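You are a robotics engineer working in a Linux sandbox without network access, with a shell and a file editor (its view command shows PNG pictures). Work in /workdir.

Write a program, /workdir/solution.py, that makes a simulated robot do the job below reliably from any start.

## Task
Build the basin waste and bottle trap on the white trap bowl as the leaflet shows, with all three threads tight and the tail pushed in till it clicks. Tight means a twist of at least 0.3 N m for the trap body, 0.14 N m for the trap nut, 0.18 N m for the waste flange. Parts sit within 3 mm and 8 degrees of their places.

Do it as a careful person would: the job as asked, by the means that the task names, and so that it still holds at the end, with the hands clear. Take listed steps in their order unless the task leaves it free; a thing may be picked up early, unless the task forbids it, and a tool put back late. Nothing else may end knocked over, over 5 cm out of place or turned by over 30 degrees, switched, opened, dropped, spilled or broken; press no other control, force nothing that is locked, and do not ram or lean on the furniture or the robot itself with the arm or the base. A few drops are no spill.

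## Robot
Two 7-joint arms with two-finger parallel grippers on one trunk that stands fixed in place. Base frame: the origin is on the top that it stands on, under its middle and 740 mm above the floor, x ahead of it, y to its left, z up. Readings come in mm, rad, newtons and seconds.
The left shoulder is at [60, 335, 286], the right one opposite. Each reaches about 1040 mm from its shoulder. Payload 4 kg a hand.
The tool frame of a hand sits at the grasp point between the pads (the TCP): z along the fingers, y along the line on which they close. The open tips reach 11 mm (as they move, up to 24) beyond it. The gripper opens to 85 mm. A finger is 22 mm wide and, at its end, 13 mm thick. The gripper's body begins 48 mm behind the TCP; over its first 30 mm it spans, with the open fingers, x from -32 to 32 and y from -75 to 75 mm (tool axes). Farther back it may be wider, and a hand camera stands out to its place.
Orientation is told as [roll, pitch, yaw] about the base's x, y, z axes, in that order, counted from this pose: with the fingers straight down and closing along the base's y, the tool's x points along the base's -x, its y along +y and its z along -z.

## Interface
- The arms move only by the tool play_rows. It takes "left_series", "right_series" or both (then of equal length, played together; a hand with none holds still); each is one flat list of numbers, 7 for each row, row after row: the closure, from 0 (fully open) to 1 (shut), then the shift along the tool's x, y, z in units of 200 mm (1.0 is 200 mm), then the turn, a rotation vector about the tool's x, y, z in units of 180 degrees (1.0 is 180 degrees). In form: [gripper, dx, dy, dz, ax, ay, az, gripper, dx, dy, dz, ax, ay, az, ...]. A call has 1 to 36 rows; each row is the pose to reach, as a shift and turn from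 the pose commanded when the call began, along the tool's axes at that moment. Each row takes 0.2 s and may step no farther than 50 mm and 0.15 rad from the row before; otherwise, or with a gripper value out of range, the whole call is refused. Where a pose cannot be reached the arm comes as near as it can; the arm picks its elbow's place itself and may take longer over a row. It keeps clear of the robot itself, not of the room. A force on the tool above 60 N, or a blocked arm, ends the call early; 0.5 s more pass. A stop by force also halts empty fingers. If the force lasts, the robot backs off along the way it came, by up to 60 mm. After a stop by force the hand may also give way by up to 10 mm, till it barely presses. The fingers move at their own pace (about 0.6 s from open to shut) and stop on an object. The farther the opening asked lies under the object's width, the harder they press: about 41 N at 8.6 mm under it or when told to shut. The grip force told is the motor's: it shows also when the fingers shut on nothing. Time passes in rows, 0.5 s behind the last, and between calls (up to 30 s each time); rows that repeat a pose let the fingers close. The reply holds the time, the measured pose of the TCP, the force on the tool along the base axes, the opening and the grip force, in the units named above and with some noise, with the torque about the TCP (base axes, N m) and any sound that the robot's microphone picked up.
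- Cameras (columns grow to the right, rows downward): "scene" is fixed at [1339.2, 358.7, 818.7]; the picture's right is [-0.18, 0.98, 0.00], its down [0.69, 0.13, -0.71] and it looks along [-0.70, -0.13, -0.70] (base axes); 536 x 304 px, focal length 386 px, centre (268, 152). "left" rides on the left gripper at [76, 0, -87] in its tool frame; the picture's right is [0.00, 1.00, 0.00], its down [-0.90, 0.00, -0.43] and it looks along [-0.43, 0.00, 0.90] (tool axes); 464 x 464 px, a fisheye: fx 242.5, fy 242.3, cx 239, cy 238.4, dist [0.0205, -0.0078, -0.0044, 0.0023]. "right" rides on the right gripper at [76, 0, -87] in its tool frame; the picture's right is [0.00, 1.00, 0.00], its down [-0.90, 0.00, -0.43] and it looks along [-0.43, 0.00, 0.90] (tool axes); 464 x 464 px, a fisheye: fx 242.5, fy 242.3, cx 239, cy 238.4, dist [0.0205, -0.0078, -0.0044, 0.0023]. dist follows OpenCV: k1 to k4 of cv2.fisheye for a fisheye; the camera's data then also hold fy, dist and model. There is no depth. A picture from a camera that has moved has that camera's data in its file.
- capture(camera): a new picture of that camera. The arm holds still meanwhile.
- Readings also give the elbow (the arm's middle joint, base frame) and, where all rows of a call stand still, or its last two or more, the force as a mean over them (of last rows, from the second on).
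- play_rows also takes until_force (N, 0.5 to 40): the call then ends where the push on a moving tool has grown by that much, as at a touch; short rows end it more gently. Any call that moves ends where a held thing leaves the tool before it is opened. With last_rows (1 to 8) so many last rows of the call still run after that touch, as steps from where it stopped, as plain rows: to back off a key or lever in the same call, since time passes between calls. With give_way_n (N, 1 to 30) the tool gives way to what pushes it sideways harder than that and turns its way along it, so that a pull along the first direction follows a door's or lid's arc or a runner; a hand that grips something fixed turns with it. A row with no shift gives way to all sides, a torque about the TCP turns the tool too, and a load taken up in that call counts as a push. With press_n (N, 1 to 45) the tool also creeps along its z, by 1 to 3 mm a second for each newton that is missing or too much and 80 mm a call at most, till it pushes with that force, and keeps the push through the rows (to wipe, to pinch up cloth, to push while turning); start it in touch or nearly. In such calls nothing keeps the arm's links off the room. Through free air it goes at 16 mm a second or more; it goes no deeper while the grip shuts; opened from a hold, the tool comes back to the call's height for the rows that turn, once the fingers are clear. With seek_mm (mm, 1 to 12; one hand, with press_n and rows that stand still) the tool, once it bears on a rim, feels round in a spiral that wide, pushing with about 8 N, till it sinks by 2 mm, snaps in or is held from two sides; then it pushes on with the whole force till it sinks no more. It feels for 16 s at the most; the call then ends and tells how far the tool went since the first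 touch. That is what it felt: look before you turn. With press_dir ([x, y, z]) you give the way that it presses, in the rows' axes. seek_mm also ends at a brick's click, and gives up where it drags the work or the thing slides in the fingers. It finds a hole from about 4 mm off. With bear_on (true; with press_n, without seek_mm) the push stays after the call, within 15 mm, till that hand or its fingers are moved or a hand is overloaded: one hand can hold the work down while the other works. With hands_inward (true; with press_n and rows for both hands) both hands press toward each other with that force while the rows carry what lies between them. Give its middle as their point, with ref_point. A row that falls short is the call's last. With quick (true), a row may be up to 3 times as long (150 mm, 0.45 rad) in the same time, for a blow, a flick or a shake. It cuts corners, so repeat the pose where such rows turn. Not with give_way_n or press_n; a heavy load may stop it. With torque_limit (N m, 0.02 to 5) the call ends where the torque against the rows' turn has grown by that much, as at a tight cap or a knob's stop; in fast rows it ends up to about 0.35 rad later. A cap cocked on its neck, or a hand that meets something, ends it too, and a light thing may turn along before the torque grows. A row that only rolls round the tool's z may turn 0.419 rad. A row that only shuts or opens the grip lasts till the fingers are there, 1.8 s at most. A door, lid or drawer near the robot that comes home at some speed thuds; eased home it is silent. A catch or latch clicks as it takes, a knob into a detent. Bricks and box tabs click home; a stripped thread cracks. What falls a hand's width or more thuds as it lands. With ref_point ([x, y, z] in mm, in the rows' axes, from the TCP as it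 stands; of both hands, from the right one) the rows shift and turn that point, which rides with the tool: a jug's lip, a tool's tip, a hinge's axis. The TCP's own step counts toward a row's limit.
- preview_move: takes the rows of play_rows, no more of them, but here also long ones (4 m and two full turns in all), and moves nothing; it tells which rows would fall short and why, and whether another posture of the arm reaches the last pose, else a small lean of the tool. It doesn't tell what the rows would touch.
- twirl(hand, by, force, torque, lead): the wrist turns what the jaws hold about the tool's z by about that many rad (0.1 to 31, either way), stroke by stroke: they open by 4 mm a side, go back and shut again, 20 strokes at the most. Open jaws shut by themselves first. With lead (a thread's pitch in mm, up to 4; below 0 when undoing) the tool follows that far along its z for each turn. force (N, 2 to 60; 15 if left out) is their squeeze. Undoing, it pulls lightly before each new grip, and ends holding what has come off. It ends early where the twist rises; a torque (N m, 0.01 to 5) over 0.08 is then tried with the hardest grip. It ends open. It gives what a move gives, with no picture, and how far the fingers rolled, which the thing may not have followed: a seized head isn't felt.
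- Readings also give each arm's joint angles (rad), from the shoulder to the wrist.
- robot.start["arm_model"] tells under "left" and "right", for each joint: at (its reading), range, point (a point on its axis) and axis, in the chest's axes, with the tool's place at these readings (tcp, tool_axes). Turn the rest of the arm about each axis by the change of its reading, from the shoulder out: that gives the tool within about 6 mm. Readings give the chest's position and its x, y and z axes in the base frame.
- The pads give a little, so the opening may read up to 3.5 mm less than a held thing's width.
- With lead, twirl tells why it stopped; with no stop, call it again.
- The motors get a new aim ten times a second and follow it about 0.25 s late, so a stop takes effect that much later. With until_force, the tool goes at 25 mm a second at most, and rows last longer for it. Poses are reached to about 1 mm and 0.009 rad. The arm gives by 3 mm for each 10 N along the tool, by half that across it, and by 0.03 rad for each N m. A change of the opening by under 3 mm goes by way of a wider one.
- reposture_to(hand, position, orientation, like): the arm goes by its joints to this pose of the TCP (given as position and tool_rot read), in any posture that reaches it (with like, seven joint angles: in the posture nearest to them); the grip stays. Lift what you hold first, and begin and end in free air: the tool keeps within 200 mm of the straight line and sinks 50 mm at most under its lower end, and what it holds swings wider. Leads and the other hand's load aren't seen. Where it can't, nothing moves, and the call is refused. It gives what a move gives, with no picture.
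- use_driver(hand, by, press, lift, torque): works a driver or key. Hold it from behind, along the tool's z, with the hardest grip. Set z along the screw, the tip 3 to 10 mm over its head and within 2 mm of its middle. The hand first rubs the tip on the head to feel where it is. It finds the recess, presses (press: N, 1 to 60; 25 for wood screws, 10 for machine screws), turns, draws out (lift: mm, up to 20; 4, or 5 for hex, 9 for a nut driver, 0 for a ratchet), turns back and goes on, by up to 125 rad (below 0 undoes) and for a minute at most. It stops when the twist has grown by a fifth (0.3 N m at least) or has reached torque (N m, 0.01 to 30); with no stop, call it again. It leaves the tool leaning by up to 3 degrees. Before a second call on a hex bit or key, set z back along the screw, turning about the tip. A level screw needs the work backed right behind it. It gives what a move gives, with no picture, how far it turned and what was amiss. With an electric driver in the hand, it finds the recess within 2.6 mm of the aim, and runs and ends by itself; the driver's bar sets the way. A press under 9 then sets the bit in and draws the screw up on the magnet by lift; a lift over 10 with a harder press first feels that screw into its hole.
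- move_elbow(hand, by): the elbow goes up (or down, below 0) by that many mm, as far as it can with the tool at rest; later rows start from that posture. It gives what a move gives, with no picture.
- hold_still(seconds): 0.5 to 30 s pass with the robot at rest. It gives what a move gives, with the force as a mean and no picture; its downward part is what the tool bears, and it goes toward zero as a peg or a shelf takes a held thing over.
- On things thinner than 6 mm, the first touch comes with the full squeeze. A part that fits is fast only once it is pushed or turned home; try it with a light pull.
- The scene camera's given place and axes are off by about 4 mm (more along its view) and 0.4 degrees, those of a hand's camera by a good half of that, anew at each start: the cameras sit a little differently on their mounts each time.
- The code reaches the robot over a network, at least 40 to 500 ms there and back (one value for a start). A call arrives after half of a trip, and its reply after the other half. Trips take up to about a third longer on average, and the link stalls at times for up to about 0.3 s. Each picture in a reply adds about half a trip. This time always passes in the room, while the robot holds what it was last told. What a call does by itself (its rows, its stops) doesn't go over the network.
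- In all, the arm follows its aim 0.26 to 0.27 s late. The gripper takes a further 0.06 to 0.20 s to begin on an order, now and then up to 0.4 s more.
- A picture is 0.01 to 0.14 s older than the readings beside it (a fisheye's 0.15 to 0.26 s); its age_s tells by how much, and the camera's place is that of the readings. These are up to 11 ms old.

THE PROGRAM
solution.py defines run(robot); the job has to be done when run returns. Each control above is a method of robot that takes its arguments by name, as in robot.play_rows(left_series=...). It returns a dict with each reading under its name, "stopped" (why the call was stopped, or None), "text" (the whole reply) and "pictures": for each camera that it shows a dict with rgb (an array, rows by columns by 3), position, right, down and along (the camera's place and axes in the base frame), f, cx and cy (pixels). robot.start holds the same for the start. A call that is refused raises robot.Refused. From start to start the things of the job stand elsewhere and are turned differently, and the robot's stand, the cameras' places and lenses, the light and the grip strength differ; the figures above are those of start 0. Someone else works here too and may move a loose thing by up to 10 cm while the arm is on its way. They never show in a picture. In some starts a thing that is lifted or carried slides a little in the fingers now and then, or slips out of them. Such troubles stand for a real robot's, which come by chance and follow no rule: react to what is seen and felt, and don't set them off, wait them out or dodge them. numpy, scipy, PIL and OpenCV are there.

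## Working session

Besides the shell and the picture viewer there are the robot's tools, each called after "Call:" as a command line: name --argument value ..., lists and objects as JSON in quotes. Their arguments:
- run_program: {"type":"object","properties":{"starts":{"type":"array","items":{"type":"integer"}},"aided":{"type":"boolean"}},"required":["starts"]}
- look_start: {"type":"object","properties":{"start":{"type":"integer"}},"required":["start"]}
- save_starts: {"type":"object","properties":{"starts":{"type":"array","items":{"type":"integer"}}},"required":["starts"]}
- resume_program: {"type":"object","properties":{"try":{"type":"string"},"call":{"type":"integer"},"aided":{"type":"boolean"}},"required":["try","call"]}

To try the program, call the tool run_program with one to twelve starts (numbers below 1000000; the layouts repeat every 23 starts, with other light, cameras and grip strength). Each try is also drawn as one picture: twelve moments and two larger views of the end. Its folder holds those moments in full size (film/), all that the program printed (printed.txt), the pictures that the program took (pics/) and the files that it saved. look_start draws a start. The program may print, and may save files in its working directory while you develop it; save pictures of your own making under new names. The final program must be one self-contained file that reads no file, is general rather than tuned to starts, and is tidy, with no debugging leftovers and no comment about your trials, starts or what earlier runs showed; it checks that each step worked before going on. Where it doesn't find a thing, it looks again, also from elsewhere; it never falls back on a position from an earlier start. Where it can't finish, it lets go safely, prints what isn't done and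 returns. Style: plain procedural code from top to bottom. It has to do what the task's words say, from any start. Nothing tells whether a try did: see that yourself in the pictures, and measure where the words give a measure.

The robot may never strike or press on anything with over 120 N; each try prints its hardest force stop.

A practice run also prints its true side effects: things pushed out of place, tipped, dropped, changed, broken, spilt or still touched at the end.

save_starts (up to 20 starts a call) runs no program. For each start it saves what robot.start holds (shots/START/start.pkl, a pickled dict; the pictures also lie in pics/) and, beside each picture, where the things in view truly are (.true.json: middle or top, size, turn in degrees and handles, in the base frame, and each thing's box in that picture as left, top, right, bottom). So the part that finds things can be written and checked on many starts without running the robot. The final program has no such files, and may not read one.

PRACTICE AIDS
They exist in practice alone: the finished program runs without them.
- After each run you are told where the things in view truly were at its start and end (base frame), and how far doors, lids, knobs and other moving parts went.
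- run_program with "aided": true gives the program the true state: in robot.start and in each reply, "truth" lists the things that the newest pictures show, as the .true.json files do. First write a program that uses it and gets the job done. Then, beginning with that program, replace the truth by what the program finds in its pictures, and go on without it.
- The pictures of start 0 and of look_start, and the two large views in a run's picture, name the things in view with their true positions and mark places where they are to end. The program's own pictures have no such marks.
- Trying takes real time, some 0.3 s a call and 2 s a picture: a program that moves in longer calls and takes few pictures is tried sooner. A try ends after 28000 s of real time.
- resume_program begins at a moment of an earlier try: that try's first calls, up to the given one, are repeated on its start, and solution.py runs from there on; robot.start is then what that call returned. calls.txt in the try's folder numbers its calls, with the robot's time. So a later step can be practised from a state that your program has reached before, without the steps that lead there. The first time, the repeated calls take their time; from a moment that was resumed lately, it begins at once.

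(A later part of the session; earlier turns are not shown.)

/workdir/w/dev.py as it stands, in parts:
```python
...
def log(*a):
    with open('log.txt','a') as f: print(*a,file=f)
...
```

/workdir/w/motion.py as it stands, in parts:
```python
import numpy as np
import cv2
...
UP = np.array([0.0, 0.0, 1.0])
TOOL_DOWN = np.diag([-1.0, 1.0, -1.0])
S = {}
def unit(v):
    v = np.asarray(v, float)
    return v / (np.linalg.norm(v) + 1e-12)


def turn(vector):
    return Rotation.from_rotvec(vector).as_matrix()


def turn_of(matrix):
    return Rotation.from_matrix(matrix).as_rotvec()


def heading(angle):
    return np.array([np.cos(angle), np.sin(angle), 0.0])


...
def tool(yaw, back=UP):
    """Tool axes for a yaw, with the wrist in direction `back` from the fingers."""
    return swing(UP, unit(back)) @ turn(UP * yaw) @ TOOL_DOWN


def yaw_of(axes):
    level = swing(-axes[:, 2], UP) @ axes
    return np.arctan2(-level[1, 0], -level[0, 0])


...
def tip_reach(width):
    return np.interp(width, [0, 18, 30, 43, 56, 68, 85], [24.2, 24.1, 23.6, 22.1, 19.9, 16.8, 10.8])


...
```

View /workdir/w/a.png

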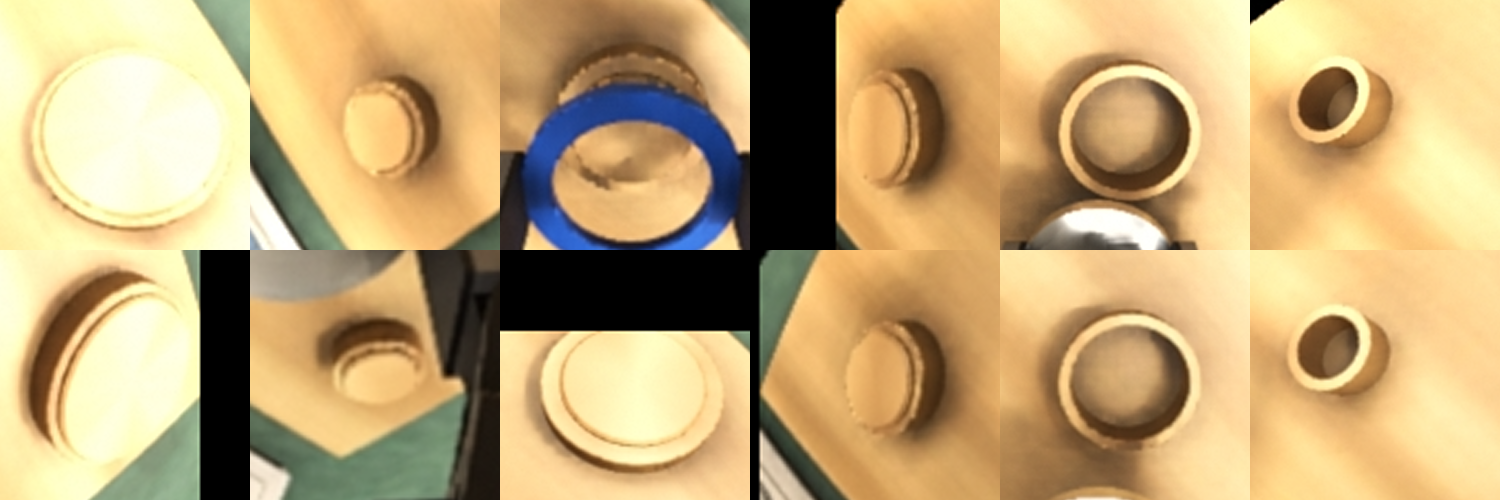

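```bash
cd /workdir && cp w/vision.py w/vision_old.py && cat > w/shapes.py <<'E'

# Sections of the parts as (radius, height above the foot) corners, in mm.
PROFILE = {
    "bowl": [(0, 0), (27.7, 0), (27.7, 45.7), (24.1, 45.7), (24.1, 59.7), (21, 59.7), (21, 4), (0, 4)],
    "seal": [(23.8, 1), (27.5, 1), (27.5, 3), (23.8, 3)],
    "tube": [(12, 0), (14, 0), (14, 90), (12, 90)],
    "body": [(24.1, 0), (28.2, 0), (28.2, 13.3), (25.5, 13.3), (25.5, 59), (22, 62), (22, 77.5), (17.7, 77.5),
             (17.7, 54), (14.5, 54), (14.5, 46), (21, 44), (21, 14), (24.1, 14)],
    "outlet": [(13, 18), (16, 18), (16, 40), (18, 40), (18, 50), (13, 50)],
    "washer": [(16, 1), (18, 1), (19, 7), (16, 8)],
    "nut": [(22.5, 0), (26.2, 0), (26.2, 20.3), (16.3, 20.3), (16.3, 18), (22.5, 17)],
    "tail": [(13.2, 0), (15.8, 0), (16, 63), (26.3, 71), (26.5, 75.5), (18.6, 75.5), (18.6, 81), (16.2, 80.5),
             (16.5, 68), (13, 68)],
    "gasket": [(19.5, 0.5), (26.5, 0.5), (26.5, 4.5), (19.5, 4.5)],
    "flange": [(13.3, 0), (16, 0), (16, 11), (28.7, 11.5), (28.8, 17), (16, 17), (15.8, 15), (13.3, 14.5)],
    "basket": [(0, 0), (12.3, 0), (12.3, 17), (15.2, 17), (15.2, 19), (10.5, 19), (10.5, 2), (4, 2), (4, 42), (0, 42)],
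    "cover": [(4.5, 0), (7.4, 0), (7.4, 15), (23.2, 15), (23.4, 21.3), (0, 26), (0, 15), (4.5, 15)],
}
OUTLET_HEIGHT = 30.0
BOARD = np.array([165.0, 117.5, 14.0])
PEGS = [(-120.2, -77.8, 26.5, 24), (-128.7, 72.1, 14, 24), (48.1, -77.8, 25, 24), (108.9, 72.1, 16, 24),
        (-20.5, -6.4, 19, 28), (60.8, -5.7, 11, 31)]
LEAFLET = np.array([210.0, 193.0, 265.0])
E
cat > w/vision.py <<'E'


CAMERA_PLACE = np.array([76.0, 0.0, -87.0])
CAMERA_AXES = np.array([[0, 1, 0], [-0.9028, 0, -0.4301], [-0.4301, 0, 0.9028]]).T


def hand_boxes(width):
    """The gripper as boxes (low corner, high corner) in the tool frame."""
    half, tip = width / 2, tip_reach(width)
    side = [((-11, half, tip - 38), (11, half + 13, tip)),
            ((-20, half, tip - 56), (20, half + 20, tip - 36)),
            ((-15, half + 10, tip - 58), (15, min(half + 40, 76), tip - 38)),
            ((-20, min(half, 12 + half * 0.3), -62), (20, 76, tip - 52))]
    side += [((a[0], -b[1], a[2]), (b[0], -a[1], b[2])) for a, b in side]
    return np.array(side + [((-20, -45, -80), (20, 45, -50)), ((-38, -45, -300), (38, 45, -72))], float)


def behind_hand(rays, width):
    """Which of these points, given from the camera in tool axes, the gripper hides."""
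    boxes = hand_boxes(width)
    rays = rays[:, None] + 1e-9
    a, b = (boxes[:, 0] - 1.5 - CAMERA_PLACE) / rays, (boxes[:, 1] + 1.5 - CAMERA_PLACE) / rays
    enter, leave = np.minimum(a, b).max(2), np.maximum(a, b).min(2)
    return ((enter < leave) & (enter < 1) & (leave > 0)).any(1)


def view_of(picture, width):
    """A hand camera's picture with its lens, its pose and its field of edge directions."""
    view = dict(picture, image=picture["rgb"].astype(np.float32), width=width)
    u, _, v = np.linalg.svd(np.stack([picture[k] for k in ("right", "down", "along")], 1))
    view["axes"] = u @ v
    x, y = np.meshgrid(*[np.arange(1.5, n, 4) for n in picture["rgb"].shape[1::-1]])
    x, y = (x.ravel() - view["cx"]) / view["f"], (y.ravel() - view["cy"]) / view["f"]
    angle = np.hypot(x, y) + 1e-9
    rays = np.c_[x * np.sin(angle) / angle, y * np.sin(angle) / angle, np.cos(angle)] @ CAMERA_AXES.T
    clear = (angle < 1.0) & ~behind_hand(rays * 1000, width)
    clear = cv2.resize(clear.reshape(len(picture["rgb"]) // 4, -1).astype(np.float32), picture["rgb"].shape[1::-1])
    clear[:3] = clear[-3:] = clear[:, :3] = clear[:, -3:] = 0
    smooth = cv2.GaussianBlur(view["image"], (0, 0), 0.7)
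    gx, gy = cv2.Sobel(smooth, -1, 1, 0) / 8, cv2.Sobel(smooth, -1, 0, 1) / 8
    xx, yy, xy = (gx * gx).sum(2), (gy * gy).sum(2), (gx * gy).sum(2)
    field = np.dstack([xx - yy, 2 * xy]) * (clear / (xx + yy + 12 ** 2))[..., None]
    view["field"] = np.dstack([cv2.GaussianBlur(field, (0, 0), 1.0), clear])
    return view


def look():
    picture = S["robot"].capture(camera="left")["pictures"]["left"]
    return view_of(picture, S["now"]["left_width"])


def eye_of(view):
    return view["position"] + view["axes"] @ S["mount"][:3]


def project(view, points):
    local = (points - eye_of(view)) @ (view["axes"] @ S["mount turn"])
    radius = np.hypot(local[..., 0], local[..., 1]) + 1e-9
    angle = np.arctan2(radius, local[..., 2])
    k, square = view["dist"], angle * angle
    scale = angle * (1 + square * (k[0] + square * (k[1] + square * (k[2] + square * k[3])))) / radius
    return local[..., :2] * scale[..., None] * [view["f"], view["fy"]] + [view["cx"], view["cy"]]


def set_mount(mount):
    """The camera's error on its mount: shift in mm and turn in hundredths of a rad, in the camera's axes."""
    S["mount"], S["mount turn"] = mount, turn(mount[3:] / 100)


def sample(image, pixels):
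    flat = pixels.reshape(-1, 2).astype(np.float32)
    count = len(flat)
    flat = np.resize(flat, (count // 256 + 1, 256, 2))
    values = cv2.remap(image, flat, None, cv2.INTER_LINEAR, borderMode=cv2.BORDER_REPLICATE)
    return values.reshape(-1, *image.shape[2:])[:count].reshape(*pixels.shape[:-1], *image.shape[2:])


def in_sight(view, points):
    pixels = project(view, points)
    good = (pixels > 4).all(1) & (pixels < np.array(view["image"].shape[1::-1]) - 5).all(1)
    good &= np.hypot(*(pixels - [view["cx"], view["cy"]]).T) < view["f"]
    return good & ~behind_hand((points - view["position"]) @ view["axes"] @ CAMERA_AXES.T, view["width"])


def pieces(name, foot, axes):
    """The solids of revolution that make up a part."""
    solids = [(name, foot, axes)]
    if name == "body":
        solids.append(("outlet", foot + axes[:, 2] * OUTLET_HEIGHT, axes[:, [1, 2, 0]]))
    return solids


@lru_cache(None)
def extent(name):
    return np.max(PROFILE[name], 0)


def middle(name, foot, axes):
    return foot + axes[:, 2] * (extent(name)[1] / 2 if name in PROFILE else 0)


@lru_cache(None)
def section(name):
    grid = np.zeros((400, 130), np.uint8)
    corners = np.array(PROFILE[name], float)
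    corners[corners[:, 0] == 0, 0] = -1
    cv2.fillPoly(grid, [np.round((corners + [0, 1]) * 4 * 16).astype(np.int32)], 1, shift=4)
    return cv2.erode(grid, np.ones((3, 3), np.uint8)) > 0


def hidden(eye, points, solids):
    steps = np.r_[0.8:12:0.8, 12:130:1.6]
    rays = eye - points
    rays /= np.linalg.norm(rays, axis=1, keepdims=True)
    blocked = np.zeros(len(points), bool)
    for name, foot, axes in solids:
        local = ((points - foot) @ axes)[:, None] + (rays @ axes)[:, None] * steps[:, None]
        column = np.minimum(np.hypot(local[..., 0], local[..., 1]) * 4 + 0.5, 129).astype(int)
        row = np.clip(local[..., 2] * 4 + 4.5, 0, 399).astype(int)
        blocked |= section(name)[row, column].any(1)
    return blocked


def contours(name, foot, axes, eye, spacing):
    """Rows (point, tangent, weight, corner) on the rims and side lines of one solid that face the eye."""
    local = (eye - foot) @ axes
    far, toward = np.hypot(local[0], local[1]) + 1e-6, np.arctan2(local[1], local[0])
    corners = np.array(PROFILE[name], float)
    sides = np.roll(corners, -1, 0) - corners
    lengths = np.linalg.norm(sides, axis=1)
    normals = sides[:, ::-1] * [1, -1] / lengths[:, None]
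    rows = []
    for k, (r, z) in enumerate(corners):
        if r > 0:
            count = max(int(2 * np.pi * r / spacing), 8)
            a = np.arange(count) * 2 * np.pi / count
            front = [n[0] * (far * np.cos(a) - r) + n[1] * (local[2] - z) > 0 for n in (normals[k - 1], normals[k])]
            convex = sides[k - 1, 0] * sides[k, 1] - sides[k - 1, 1] * sides[k, 0] > 0
            weight = np.where(front[0] & front[1], 0.4 if convex else 0.15, (front[0] | front[1]) * 1.0 * convex)
            a = a + toward
            rows.append(np.c_[r * np.cos(a), r * np.sin(a), z + 0 * a, -np.sin(a), np.cos(a), 0 * a, weight, k + 0 * a])
        if normals[k, 0] > 0.5 and lengths[k] > max(spacing, 4):
            cosine = (r - normals[k, 1] * (local[2] - z) / normals[k, 0]) / far
            count = int(lengths[k] / spacing)
            radii, heights = (corners[k] + sides[k] * (np.arange(count)[:, None] + 0.5) / count).T
            for a in (toward + sign * np.arccos(cosine) for sign in (-1, 1) if abs(cosine) < 0.9):
                along = np.r_[sides[k, 0] * np.cos(a), sides[k, 0] * np.sin(a), sides[k, 1]] / lengths[k]
                rows.append(np.c_[radii * np.cos(a), radii * np.sin(a), heights, np.tile([*along, 1, k + 0.5], (count, 1))])
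    rows = np.vstack(rows)
    rows = rows[rows[:, 6] > 0]
    return np.c_[foot + rows[:, :3] @ axes.T, rows[:, 3:6] @ axes.T, rows[:, 6], rows[:, 7] + 100 * (name == "outlet")]


@lru_cache(20000)
def seen_from(name, azimuth, elevation, distance, spacing):
    """The visible outline of a part in its own frame."""
    solids = pieces(name, np.zeros(3), np.eye(3))
    eye = middle(*solids[0]) + distance * (heading(azimuth) * np.cos(elevation) + UP * np.sin(elevation))
    rows = np.vstack([contours(*solid, eye, spacing) for solid in solids])
    return rows[~hidden(eye, rows[:, :3], solids)]


@lru_cache(None)
def wire(name):
    """The edges of the board or the leaflet as rows like those of an outline."""
    x, y, z = BOARD if name == "board" else LEAFLET
    if name == "board":
        lines = [np.array([(x, y, z), (-x, y, z), (-x, -y, z), (x, -y, z), (x, y, z)])]
        lines += [np.array([[u, v, top] + radius * heading(a) for a in np.linspace(0, 2 * np.pi, 17)])
                  for u, v, radius, top in PEGS[4:]]
    else:
        lines = [np.array([(-x, y / 2, z / 2), (-x, 0, 0), (x, 0, 0), (x, y / 2, z / 2)])]
    rows = []
    for line in lines:
        for a, b in zip(line, line[1:]):
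            count = int(np.linalg.norm(b - a) / 8) + 1
            rows += [[*(a + (b - a) * (k + 0.5) / count), *unit(b - a), 1, 0] for k in range(count)]
    return np.array(rows)


def outline(view, name, foot, axes, spacing=2.5):
    """Points, tangents, weights and corner numbers of the edges that a thing shows to this view."""
    if name in PROFILE:
        ray = (eye_of(view) - middle(name, foot, axes)) @ axes
        distance, azimuth, step = np.linalg.norm(ray), np.arctan2(ray[1], ray[0]), spacing / 70
        own = round(azimuth / step / 2) * step * 2 if name == "body" else 0.0
        rows = seen_from(name, own, round(np.arcsin(ray[2] / distance) / step) * step,
                         np.exp(round(np.log(distance) / step / 3) * step * 3), spacing)
        axes = axes if name == "body" else axes @ cv2.Rodrigues(UP * azimuth)[0]
    else:
        rows = wire(name)
    return foot + rows[:, :3] @ axes.T, rows[:, 3:6] @ axes.T, rows[:, 6], rows[:, 7]


def visible_outline(view, name, foot, axes, others=()):
    edges = outline(view, name, foot, axes)
    keep = in_sight(view, edges[0])
    solids = [solid for other in others for solid in pieces(*other)]
    if solids:
        keep[keep] = ~hidden(eye_of(view), edges[0][keep], solids)
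    return [values[keep] for values in edges]


def image_motion(view, points, tangents):
    """Pixels of outline points, their motion for a mm along each base axis, and the outline's normals there."""
    pixels = project(view, points + np.array([[0, 0, 0], [0.1, 0, 0], [0, 0.1, 0], [0, 0, 0.1]])[:, None])
    motion = (pixels[1:] - pixels[0]) * 10
    along = np.einsum("kni,nk->ni", motion, tangents)
    along /= np.linalg.norm(along, axis=1, keepdims=True) + 1e-9
    return pixels[0], motion, along[:, ::-1] * [1, -1]


def find_edges(view, pixels, normals, reach):
    """For each outline point the nearest strong image edge across it: its offset and how clear it is (0 to 1)."""
    steps = np.arange(-reach - 1.5, reach + 1.6, 0.5)
    along = normals[:, ::-1] * [1, -1]
    grid = (pixels[:, None] + normals[:, None] * steps[:, None])[None] + along[:, None] * np.array([-1.3, 0, 1.3])[:, None, None, None]
    strips = sample(view["image"], grid)
    colours = strips.mean(0)
    slope = np.linalg.norm(colours[:, 3:] - colours[:, :-3], axis=2) / 1.5
    steps = steps[3:] - 0.75
    inner = slope[:, 1:-1]
    peaks = (inner >= slope[:, :-2]) & (inner > slope[:, 2:])
    merit = peaks * np.sqrt(inner) * np.exp(-0.5 * (steps[1:-1] / (0.7 * reach)) ** 2)
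    best, each = merit.argmax(1) + 1, np.arange(len(pixels))
    low, mid, high = slope[each, best - 1], slope[each, best], slope[each, best + 1]
    offset = steps[best] + 0.25 * np.clip((high - low) / np.maximum(2 * mid - low - high, 1e-6), -1, 1)
    askew = np.linalg.norm(strips[2, each, best + 1] - strips[0, each, best + 1], axis=1) / 2.6
    return offset, (merit.max(1) > 0) * mid ** 2 / (mid ** 2 + 4 * askew ** 2 + 10 ** 2)


def equations(name, foot, axes, views, reach, others=()):
    """Normal equations that move a thing (6) and the camera's mount (6) onto the edges in the views."""
    matrix, vector = np.zeros((12, 12)), np.zeros(12)
    for view in views:
        points, tangents, weights, _ = visible_outline(view, name, foot, axes, others)
        if len(points) < 8:
            continue
        pixels, motion, normals = image_motion(view, points, tangents)
        offsets, clearness = find_edges(view, pixels, normals, reach)
        weights = weights * clearness / (1 + (offsets / (0.45 * reach)) ** 2) ** 2
        slope = np.einsum("kni,ni->nk", motion, normals)
        rows = np.c_[slope, np.cross(points - middle(name, foot, axes), slope) / 100,
                     -slope @ view["axes"], -np.cross(points - eye_of(view), slope) @ view["axes"] / 100]
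        matrix += rows.T @ (rows * weights[:, None])
        vector += rows.T @ (weights * offsets)
    return matrix, vector


def with_prior(name, start, foot, axes, freedom, matrix, vector):
    """Add to the equations how far (mm, hundredths of a rad, in its own axes) a thing may be from where it began."""
    frame = np.kron(np.eye(2), start[1])
    stiffness = frame @ np.diag(1 / np.array(freedom, float) ** 2) @ frame.T
    moved = np.r_[middle(name, foot, axes) - middle(name, *start), turn_of(axes @ start[1].T) * 100]
    return matrix[:6, :6] + stiffness, vector[:6] - stiffness @ moved


def stepped(name, foot, axes, step):
    turned = turn(step[3:] / 100) @ axes
    return middle(name, foot, axes) + step[:3] - middle(name, 0, turned), turned


def fit(name, foot, axes, views, freedom, reaches=(5, 4, 3, 2.5, 2, 2), others=()):
    """The pose near this one at which the thing's outline lies on the edges in the views."""
    start = foot, axes
    for reach in reaches:
        system = with_prior(name, start, foot, axes, freedom, *equations(name, foot, axes, views, reach, others))
        foot, axes = stepped(name, foot, axes, 1.3 * np.linalg.solve(*system))
    return foot, axes


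def calibrate(sightings, reaches):
    """Fit the camera's mount together with things (name, foot, axes, views, freedom) seen from several sides."""
    poses = [sighting[1:3] for sighting in sightings]
    stiffness = np.diag(1 / np.array([1.5, 1.5, 3, 0.4, 0.4, 0.4]) ** 2)
    for reach in reaches:
        total, pull, blocks = stiffness.copy(), -stiffness @ S["mount"], []
        for (name, *start, views, freedom), current in zip(sightings, poses):
            matrix, vector = equations(name, *current, views, reach)
            own, own_pull = with_prior(name, start, *current, freedom, matrix, vector)
            block = np.linalg.solve(own, np.c_[matrix[:6, 6:], own_pull])
            total += matrix[6:, 6:] - matrix[6:, :6] @ block[:, :6]
            pull += vector[6:] - matrix[6:, :6] @ block[:, 6]
            blocks.append(block)
        step = np.linalg.solve(total, pull)
        set_mount(S["mount"] + 1.3 * step)
        poses = [stepped(sighting[0], *current, 1.3 * (block[:, 6] - block[:, :6] @ step))
                 for sighting, current, block in zip(sightings, poses, blocks)]
    return poses


def support(name, foot, axes, views, others=()):
    """The share of the thing's outline that lies on clear edges in the views."""
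    found = total = 0
    for view in views:
        points, tangents, weights, _ = visible_outline(view, name, foot, axes, others)
        if len(points) >= 8:
            pixels, _, normals = image_motion(view, points, tangents)
            offsets, clearness = find_edges(view, pixels, normals, 2)
            found += weights @ (clearness * np.exp(-offsets ** 2 / 1.3))
            total += weights.sum()
    return found / (total + 10)
E
sed -i 's/^import numpy as np$/from functools import lru_cache\n\nimport numpy as np/' w/motion.py
cat > w/dv.py <<'E'
import pickle,glob,json,sys,time,os
os.environ['OMP_NUM_THREADS']=os.environ['OPENBLAS_NUM_THREADS']='1'
from PIL import Image
for f in ('motion','shapes','vision','search','plan'):
    if os.path.exists(f'/workdir/w/{f}.py'): exec(compile(open(f'/workdir/w/{f}.py').read(),f'/workdir/w/{f}.py','exec'))
cv2.setNumThreads(1)
np.set_printoptions(precision=2,suppress=True,linewidth=200)
set_mount(np.zeros(6))
_d=pickle.load(open('/workdir/shots/0/start.pkl','rb')); S['chest']=np.array(_d['chest position']); S['model']={h:{k:np.array(v) for k,v in _d['arm_model'][h].items()} for h in('left','right')}
NAMES='bowl seal tube body washer nut tail gasket flange basket cover'.split()
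def load(fn):
    d=pickle.load(open(fn,'rb'))
    if isinstance(d,dict): d=(d,{},None)
    v=view_of(d[0],d[1].get('left_width',85) if isinstance(d[1],dict) else 85); v['now']=d[1]; v['truth']={t['name'].split()[-1]:t for t in (d[2] if len(d)>2 and d[2] else [])}; return v
def crop(v,c,half=40,N=330,things=(),others=()):
    c=np.array(c,float); px=project(v,c); eye=eye_of(v); s=half/np.linalg.norm(c-eye)*v['f']*1.05; k=N/(2*s)
    M=np.array([[k,0,N/2-k*px[0]],[0,k,N/2-k*px[1]]]); im=cv2.warpAffine(v['rgb'],M,(N,N),flags=cv2.INTER_CUBIC)
    for t in things:
        P,T,W,_=visible_outline(v,*t,others=others)
        for p,w in zip(project(v,P),W): cv2.circle(im,tuple(np.round((M@[*p,1])*16).astype(int)),14,(255,0,255) if w==1 else (0,200,0),-1,cv2.LINE_AA,4)
    return im
def sheet(ims,n,fn='/workdir/w/a.png'):
    ims=list(ims)
    while len(ims)%n: ims.append(ims[0]*0)
    Image.fromarray(np.vstack([np.hstack(ims[i:i+n]) for i in range(0,len(ims),n)])).save(fn)
def truth(s):
    T={}
    for c in('scene','left','right'):
        for t in json.load(open(f'/workdir/shots/{s%23}/pics/000_{c}.true.json'))['things']: T[t['name'].split()[-1]]=t
    if 'board' not in T: T['board']=dict(centre=[553,350,16],yaw=46,size=[330,235,31],tilt=0,foot_top_z=[0,31])
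    return T
def tpose(n,t):
    R=turn(UP*np.radians(t['yaw'])); c=np.array(t['centre'],float)
    f=c-UP*t['size'][2]/2-(n=='body')*11*R[:,0]-(n=='leaflet')*96.5*R[:,1]
    if not t['tilt']: f[2]=t['foot_top_z'][0]
    return f,R
E
cat > w/t9.py <<'E'
exec(open('w/dv.py').read())
# profile refinement over many starts
import copy
base={n:np.array(p,float) for n,p in PROFILE.items()}
D={}
for s in range(35,47):
    T=truth(s); sv=[load(f'runs/018_start{s}/sv{k}.pkl') for k in range(9)]; cl={n:[load(f'runs/018_start{s}/{n}{k}.pkl') for k in (0,1)] for n in NAMES}
    al=[v for n in cl for v in cl[n]]; sg=[]
    for n in NAMES+['board']:
        if T[n]['tilt']: continue
        f,R=tpose(n,T[n]); m=middle(n,f,R)
        vs=sv if n=='board' else sorted([v for v in al if in_sight(v,m[None])[0]],key=lambda v:np.linalg.norm(v['position']-m))[:6]+[v for v in sv if in_sight(v,m[None])[0] and np.linalg.norm(v['position']-m)<380]
        sg.append([n,f,R,vs,[2,2,.03,.05,.05,5]])
    set_mount(np.zeros(6)); poses=calibrate(sg,(5,4,3,3,2.5,2,2)); D[s]=[sg,poses,S['mount']]
    print(s,S['mount'],np.mean([p[0]-g[1] for g,p in zip(sg,poses)],0),np.std([p[0]-g[1] for g,p in zip(sg,poses)],0),flush=True)
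for it in range(7):
    H={n:np.zeros((2*len(p)+1,)*2) for n,p in PROFILE.items()}; b={n:np.zeros(2*len(p)+1) for n,p in PROFILE.items()}; sup={}
    for s,(sg,poses,m) in D.items():
        set_mount(m)
        for g,p in zip(sg,poses): g[1]=p[0]*[1,1,0]+g[1]*UP; g[2]=tool(yaw_of(p[1]@TOOL_DOWN))@TOOL_DOWN
        poses=calibrate(sg,(2.5,)); D[s][1:]=poses,S['mount']
        for (n,_,_,vs,_),(f,R) in zip(sg,poses):
            if n=='board': continue
            sup.setdefault(n,[]).append(support(n,f,R,vs[:2]))
            for v in vs:
                P,Tn,W,G=visible_outline(v,n,f,R)
                if len(P)<8: continue
                px,mo,N=image_motion(v,P,Tn); off,cle=find_edges(v,px,N,2.5); w=W*cle/(1+(off/1.)**2)**2; sl=np.einsum('kni,ni->nk',mo,N)
                for nm,ff,RR in pieces(n,f,R):
                    k=(G>=100)==(nm=='outlet'); L=(P[k]-ff)@RR; g=sl[k]@RR; gr=(g[:,:2]*L[:,:2]).sum(1)/np.hypot(L[:,0],L[:,1]); gg=G[k]%100; m_=len(PROFILE[nm]); J=np.zeros((k.sum(),2*m_+1)); e=np.arange(k.sum()); i0=gg.astype(int); side=gg!=i0
                    J[e,2*i0]=np.where(side,gr/2,gr); J[e,2*i0+1]=np.where(side,0,g[:,2]); J[e,2*((i0+1)%m_)]+=side*gr/2
                    if nm=='outlet': J[:,-1]=sl[k]@R[:,2]
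                    H[nm]+=J.T@(J*w[k,None]); b[nm]+=J.T@(w*off)[k]
    for n in PROFILE:
        d=np.r_[(np.array(PROFILE[n])-base[n]).ravel(),0]; K=np.eye(len(d))*60
        x=1.3*np.linalg.solve(H[n]+K,b[n]-K@d); PROFILE[n]=[tuple(c) for c in np.array(PROFILE[n])+x[:-1].reshape(-1,2)]
        if n=='outlet': OUTLET_HEIGHT+=x[-1]
    for f in (section,seen_from,extent): f.cache_clear()
    print(it,{n:round(float(np.mean(v)),2) for n,v in sup.items()},flush=True)
for n in PROFILE: print(n,[tuple(round(float(x),1) for x in c) for c in PROFILE[n]])
print(OUTLET_HEIGHT)
pickle.dump((PROFILE,OUTLET_HEIGHT,{s:(d[2],{g[0]:p for g,p in zip(d[0],d[1])}) for s,d in D.items()}),open('w/cal.pkl','wb'))
E
time python3 w/t9.py
```

```text
35 [ 0.68 -0.65 -0.93 -0.01  0.17  0.39] [-0.4   1.09  0.  ] [0.36 0.35 0.01]
36 [ 2.05  0.3   2.62 -0.73  0.3  -0.05] [-0.01  0.58  0.  ] [0.37 0.4  0.01]
37 [-0.02 -1.4   1.35 -0.02 -0.08  0.04] [ 1.2  -0.59  0.  ] [0.37 0.35 0.02]
38 [-0.69  0.27  3.   -0.22  0.05 -0.32] [ 1.04 -0.62  0.  ] [0.28 0.2  0.01]
39 [-0.3  -1.22 -3.04 -0.06  0.11  0.03] [ 0.76 -1.03  0.  ] [0.25 0.2  0.01]
40 [ 2.57 -0.32 -0.76 -0.22  0.25  0.36] [-0.54  0.27  0.  ] [0.38 0.33 0.01]
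41 [ 0.63  0.79  3.53 -0.37  0.33  0.13] [-0.17 -0.86  0.  ] [0.25 0.26 0.02]
42 [ 1.92 -1.04  1.5   0.16  0.49  0.05] [-0.09  0.79  0.  ] [0.3  0.26 0.01]
43 [ 0.85  0.51 -1.49 -0.19  0.36  0.01] [-0.59 -0.12  0.  ] [0.37 0.33 0.01]
44 [ 2.67 -1.5   1.2   0.11  0.18  0.12] [0.35 0.83 0.  ] [0.27 0.37 0.02]
45 [-2.52 -0.73 -2.66 -0.01 -0.36  0.08] [ 0.08 -0.18  0.  ] [0.3  0.34 0.02]
46 [ 2.12  0.61 -1.29 -0.41 -0.18 -0.1 ] [-0.29  0.67  0.  ] [0.32 0.19 0.01]
0 {'bowl': 0.69, 'seal': 0.72, 'tube': 0.63, 'body': 0.39, 'washer': 0.65, 'nut': 0.57, 'tail': 0.43, 'gasket': 0.68, 'flange': 0.61, 'basket': 0.67, 'cover': 0.59}
1 {'bowl': 0.75, 'seal': 0.8, 'tube': 0.65, 'body': 0.44, 'washer': 0.71, 'nut': 0.67, 'tail': 0.57, 'gasket': 0.74, 'flange': 0.64, 'basket': 0.71, 'cover': 0.71}
2 {'bowl': 0.75, 'seal': 0.8, 'tube': 0.65, 'body': 0.45, 'washer': 0.72, 'nut': 0.67, 'tail': 0.57, 'gasket': 0.75, 'flange': 0.64, 'basket': 0.73, 'cover': 0.72}
3 {'bowl': 0.75, 'seal': 0.8, 'tube': 0.65, 'body': 0.47, 'washer': 0.72, 'nut': 0.67, 'tail': 0.57, 'gasket': 0.75, 'flange': 0.64, 'basket': 0.72, 'cover': 0.72}
4 {'bowl': 0.76, 'seal': 0.8, 'tube': 0.65, 'body': 0.47, 'washer': 0.73, 'nut': 0.67, 'tail': 0.57, 'gasket': 0.75, 'flange': 0.64, 'basket': 0.71, 'cover': 0.72}
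5 {'bowl': 0.76, 'seal': 0.8, 'tube': 0.65, 'body': 0.48, 'washer': 0.73, 'nut': 0.67, 'tail': 0.57, 'gasket': 0.75, 'flange': 0.64, 'basket': 0.71, 'cover': 0.72}
6 {'bowl': 0.75, 'seal': 0.8, 'tube': 0.65, 'body': 0.49, 'washer': 0.73, 'nut': 0.67, 'tail': 0.57, 'gasket': 0.75, 'flange': 0.64, 'basket': 0.71, 'cover': 0.72}
bowl [(0.0, 0.0), (27.8, 0.6), (28.2, 45.5), (24.0, 45.5), (24.6, 59.4), (21.2, 59.9), (20.9, 4.0), (0.0, 4.0)]
seal [(24.3, 1.4), (28.1, 0.3), (28.0, 2.8), (23.9, 2.7)]
tube [(12.1, 0.0), (14.2, 0.1), (14.2, 89.4), (11.9, 90.0)]
body [(24.9, 0.4), (28.2, -0.1), (28.8, 13.2), (25.9, 13.4), (26.1, 59.1), (22.0, 61.9), (22.2, 77.7), (17.3, 77.4), (17.7, 54.0), (14.1, 53.9), (15.0, 46.3), (21.0, 44.0), (21.3, 14.2), (24.1, 14.0)]
outlet [(13.0, 17.9), (16.6, 18.0), (16.5, 39.9), (18.3, 39.2), (18.5, 50.5), (13.3, 49.8)]
washer [(16.4, 1.0), (17.1, 1.4), (19.3, 8.1), (16.2, 8.3)]
nut [(23.3, 0.3), (26.2, -0.0), (26.0, 20.2), (16.8, 19.8), (17.0, 18.4), (22.5, 17.0)]
tail [(13.4, 0.0), (15.7, 0.5), (16.6, 63.0), (26.2, 71.2), (27.2, 76.1), (18.7, 75.6), (17.8, 81.5), (16.1, 79.8), (16.7, 68.2), (12.9, 67.4)]
gasket [(18.9, 0.2), (25.4, 1.0), (26.8, 4.7), (19.8, 4.4)]
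flange [(13.6, -0.2), (16.0, -0.0), (16.0, 11.0), (27.8, 11.9), (28.8, 17.2), (15.7, 17.2), (16.0, 15.1), (13.6, 13.8)]
basket [(0.0, 0.0), (12.1, 0.1), (12.3, 17.0), (15.1, 17.1), (15.5, 18.6), (10.6, 18.8), (10.6, 2.0), (4.8, 2.0), (3.9, 41.8), (0.0, 42.0)]
cover [(4.5, 0.0), (7.4, 0.0), (7.4, 15.0), (22.5, 15.3), (24.0, 20.9), (0.0, 26.0), (0.0, 15.0), (4.5, 15.0)]
33.709656003687144
real	2m8.819s
user	1m59.701s
sys	0m8.365s
```

```bash
cd /workdir && ls && ls w && cat w/motion.py
```

```text
pics
runs
shots
solution.py
start0
w
a.png
aid.py
aid0.py
aid0t.py
b.png
bundle.py
cal.pkl
dev.py
dv.py
kin.py
last.sh
leaf0.png
leaf1.png
leaf2.png
leaf3.png
leaf4.png
leaf5.png
leaf6.png
lib0.py
lib1.py
motion.py
ov.py
ov.txt
ov0.png
ov1.png
ov2.png
ov2.py
ov3.png
rect.py
shapes.py
show.py
t1.py
t2.py
t3.py
t4.py
t5.py
t6.py
t7.py
t8.py
t9.py
vision.py
vision_old.py
from functools import lru_cache

import numpy as np
import cv2
from scipy.spatial.transform import Rotation

UP = np.array([0.0, 0.0, 1.0])
TOOL_DOWN = np.diag([-1.0, 1.0, -1.0])
S = {}


def unit(v):
    v = np.asarray(v, float)
    return v / (np.linalg.norm(v) + 1e-12)


def turn(vector):
    return Rotation.from_rotvec(vector).as_matrix()


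def turn_of(matrix):
    return Rotation.from_matrix(matrix).as_rotvec()


def heading(angle):
    return np.array([np.cos(angle), np.sin(angle), 0.0])


def swing(a, b):
    """The shortest turn that takes direction a to direction b."""
    c = np.cross(a, b)
    return turn(unit(c) * np.arctan2(np.linalg.norm(c), np.dot(a, b)))


def tool(yaw, back=UP):
    """Tool axes for a yaw, with the wrist in direction `back` from the fingers."""
    return swing(UP, unit(back)) @ turn(UP * yaw) @ TOOL_DOWN


def yaw_of(axes):
    level = swing(-axes[:, 2], UP) @ axes
    return np.arctan2(-level[1, 0], -level[0, 0])


def wrap(angle):
    return (angle + np.pi) % (2 * np.pi) - np.pi


def tip_reach(width):
    return np.interp(width, [0, 18, 30, 43, 56, 68, 85], [24.2, 24.1, 23.6, 22.1, 19.9, 16.8, 10.8])


def call(name, **arguments):
    reply = getattr(S["robot"], name)(**arguments)
    S["now"].update(reply)
    return reply


def pose(hand="left"):
    now = S["now"]
    axes = Rotation.from_euler("xyz", now[hand + "_tool_rot"]).as_matrix() @ TOOL_DOWN
    return np.array(now[hand + "_position"], float), axes


def forward(hand, joints):
    model = S["model"][hand]
    rot, shift, axes, points = np.eye(3), S["chest"], [], []
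    for axis, point, angle in zip(model["axis"], model["point"], joints - model["at"]):
        axes.append(rot @ axis)
        points.append(rot @ point + shift)
        step = cv2.Rodrigues(unit(axis) * angle)[0]
        shift = rot @ (point - step @ point) + shift
        rot = rot @ step
    place = rot @ model["tcp"] + shift
    jacobian = np.vstack([np.cross(axes, place - np.array(points)).T / 300, np.array(axes).T])
    return place, rot @ np.array(model["tool_axes"]).T, jacobian


def inverse(hand, place, axes, seed):
    joints = np.array(seed, float)
    limits = np.array(S["model"][hand]["range"]) + [0.12, -0.12]
    limits[3, 0] = 0.3
    for _ in range(40):
        p, r, jacobian = forward(hand, joints)
        error = np.r_[(place - p) / 300, turn_of(axes @ r.T)]
        size = np.linalg.norm(error)
        if size < 2e-3:
            return joints
        step = jacobian.T @ np.linalg.solve(jacobian @ jacobian.T + 2e-3 * np.eye(6), error * min(1, 0.4 / size))
        joints = np.clip(joints + step, limits[:, 0], limits[:, 1])
    return None


def left_posture(place, axes):
    reach = place[:2] - [60, 335]
    azimuth = np.arctan2(reach[1], reach[0])
    roll = np.clip(wrap(np.pi + azimuth - yaw_of(axes)), -2.7, 2.7)
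    return inverse("left", place, axes, [-azimuth, 0.7, 0, 1.3, 0, 1.0, roll])


def reposture(hand, place, axes, like):
    angles = Rotation.from_matrix(axes @ TOOL_DOWN).as_euler("xyz")
    return call("reposture_to", hand=hand, position=np.array(place, float).tolist(), orientation=angles.tolist(),
                like=np.array(like, float).tolist())


def play(hand, path, **options):
    start, axes = pose(hand)
    rows = []
    for place, rot in path:
        rows += [S["closure"][hand], *(axes.T @ (place - start) / 200), *(turn_of(axes.T @ rot) / np.pi)]
    return call("play_rows", **{hand + "_series": [float(v) for v in rows]}, **options)


def travel(stops, hand="left", pace=40.0, **options):
    """Go through (place, axes) stops on straight lines; the wrist rolls on the side that its joint allows."""
    place, axes = pose(hand)
    path = []
    for goal, goal_axes in stops:
        goal = np.array(goal, float)
        goal_axes = axes if goal_axes is None else goal_axes
        yaw, spin = yaw_of(axes), wrap(yaw_of(goal_axes) - yaw_of(axes))
        if hand == "left" and abs(spin) > 0.3:
            a, b = (np.arctan2(p[1] - 335, p[0] - 60) for p in (place, goal))
            spin = wrap(yaw + spin - np.pi - b) + b - wrap(yaw - np.pi - a) - a
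        lean = np.linalg.norm(goal_axes[:, 2] - axes[:, 2]) * 1.15
        count = int(np.ceil(max(np.linalg.norm(goal - place) / pace, np.hypot(spin, lean) / 0.135, 1)))
        for k in np.arange(1, count + 1) / count:
            back = -(1 - k) * axes[:, 2] - k * goal_axes[:, 2]
            path.append((place + k * (goal - place), tool(yaw + k * spin, back)))
        place, axes = goal, goal_axes
    while path:
        axes = pose(hand)[1]
        count = 0
        while count < min(36, len(path)) and np.linalg.norm(turn_of(axes.T @ path[count][1])) < 2.95:
            count += 1
        reply = play(hand, path[:count], **options)
        path = path[count:]
        if reply["stopped"] or "out of reach" in reply["text"]:
            return False
    return True


def move(place, axes=None, hand="left", pace=40.0, **options):
    return travel([(place, axes)], hand, pace, **options)


def settle(place, axes, hand="left", within=0.3):
    for _ in range(4):
        p, r = pose(hand)
        if np.linalg.norm(p - place) < within and np.linalg.norm(turn_of(r.T @ axes)) < 0.006:
            return
        move(place, axes, hand)


def shift(vector, hand="left", pace=40.0, **options):
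    return move(pose(hand)[0] + vector, None, hand, pace, **options)


def jaws(width, hand="left"):
    S["closure"][hand] = float(np.clip(1 - width / 85.3, 0, 1))
    play(hand, [pose(hand)])
    return S["now"][hand + "_width"]
```

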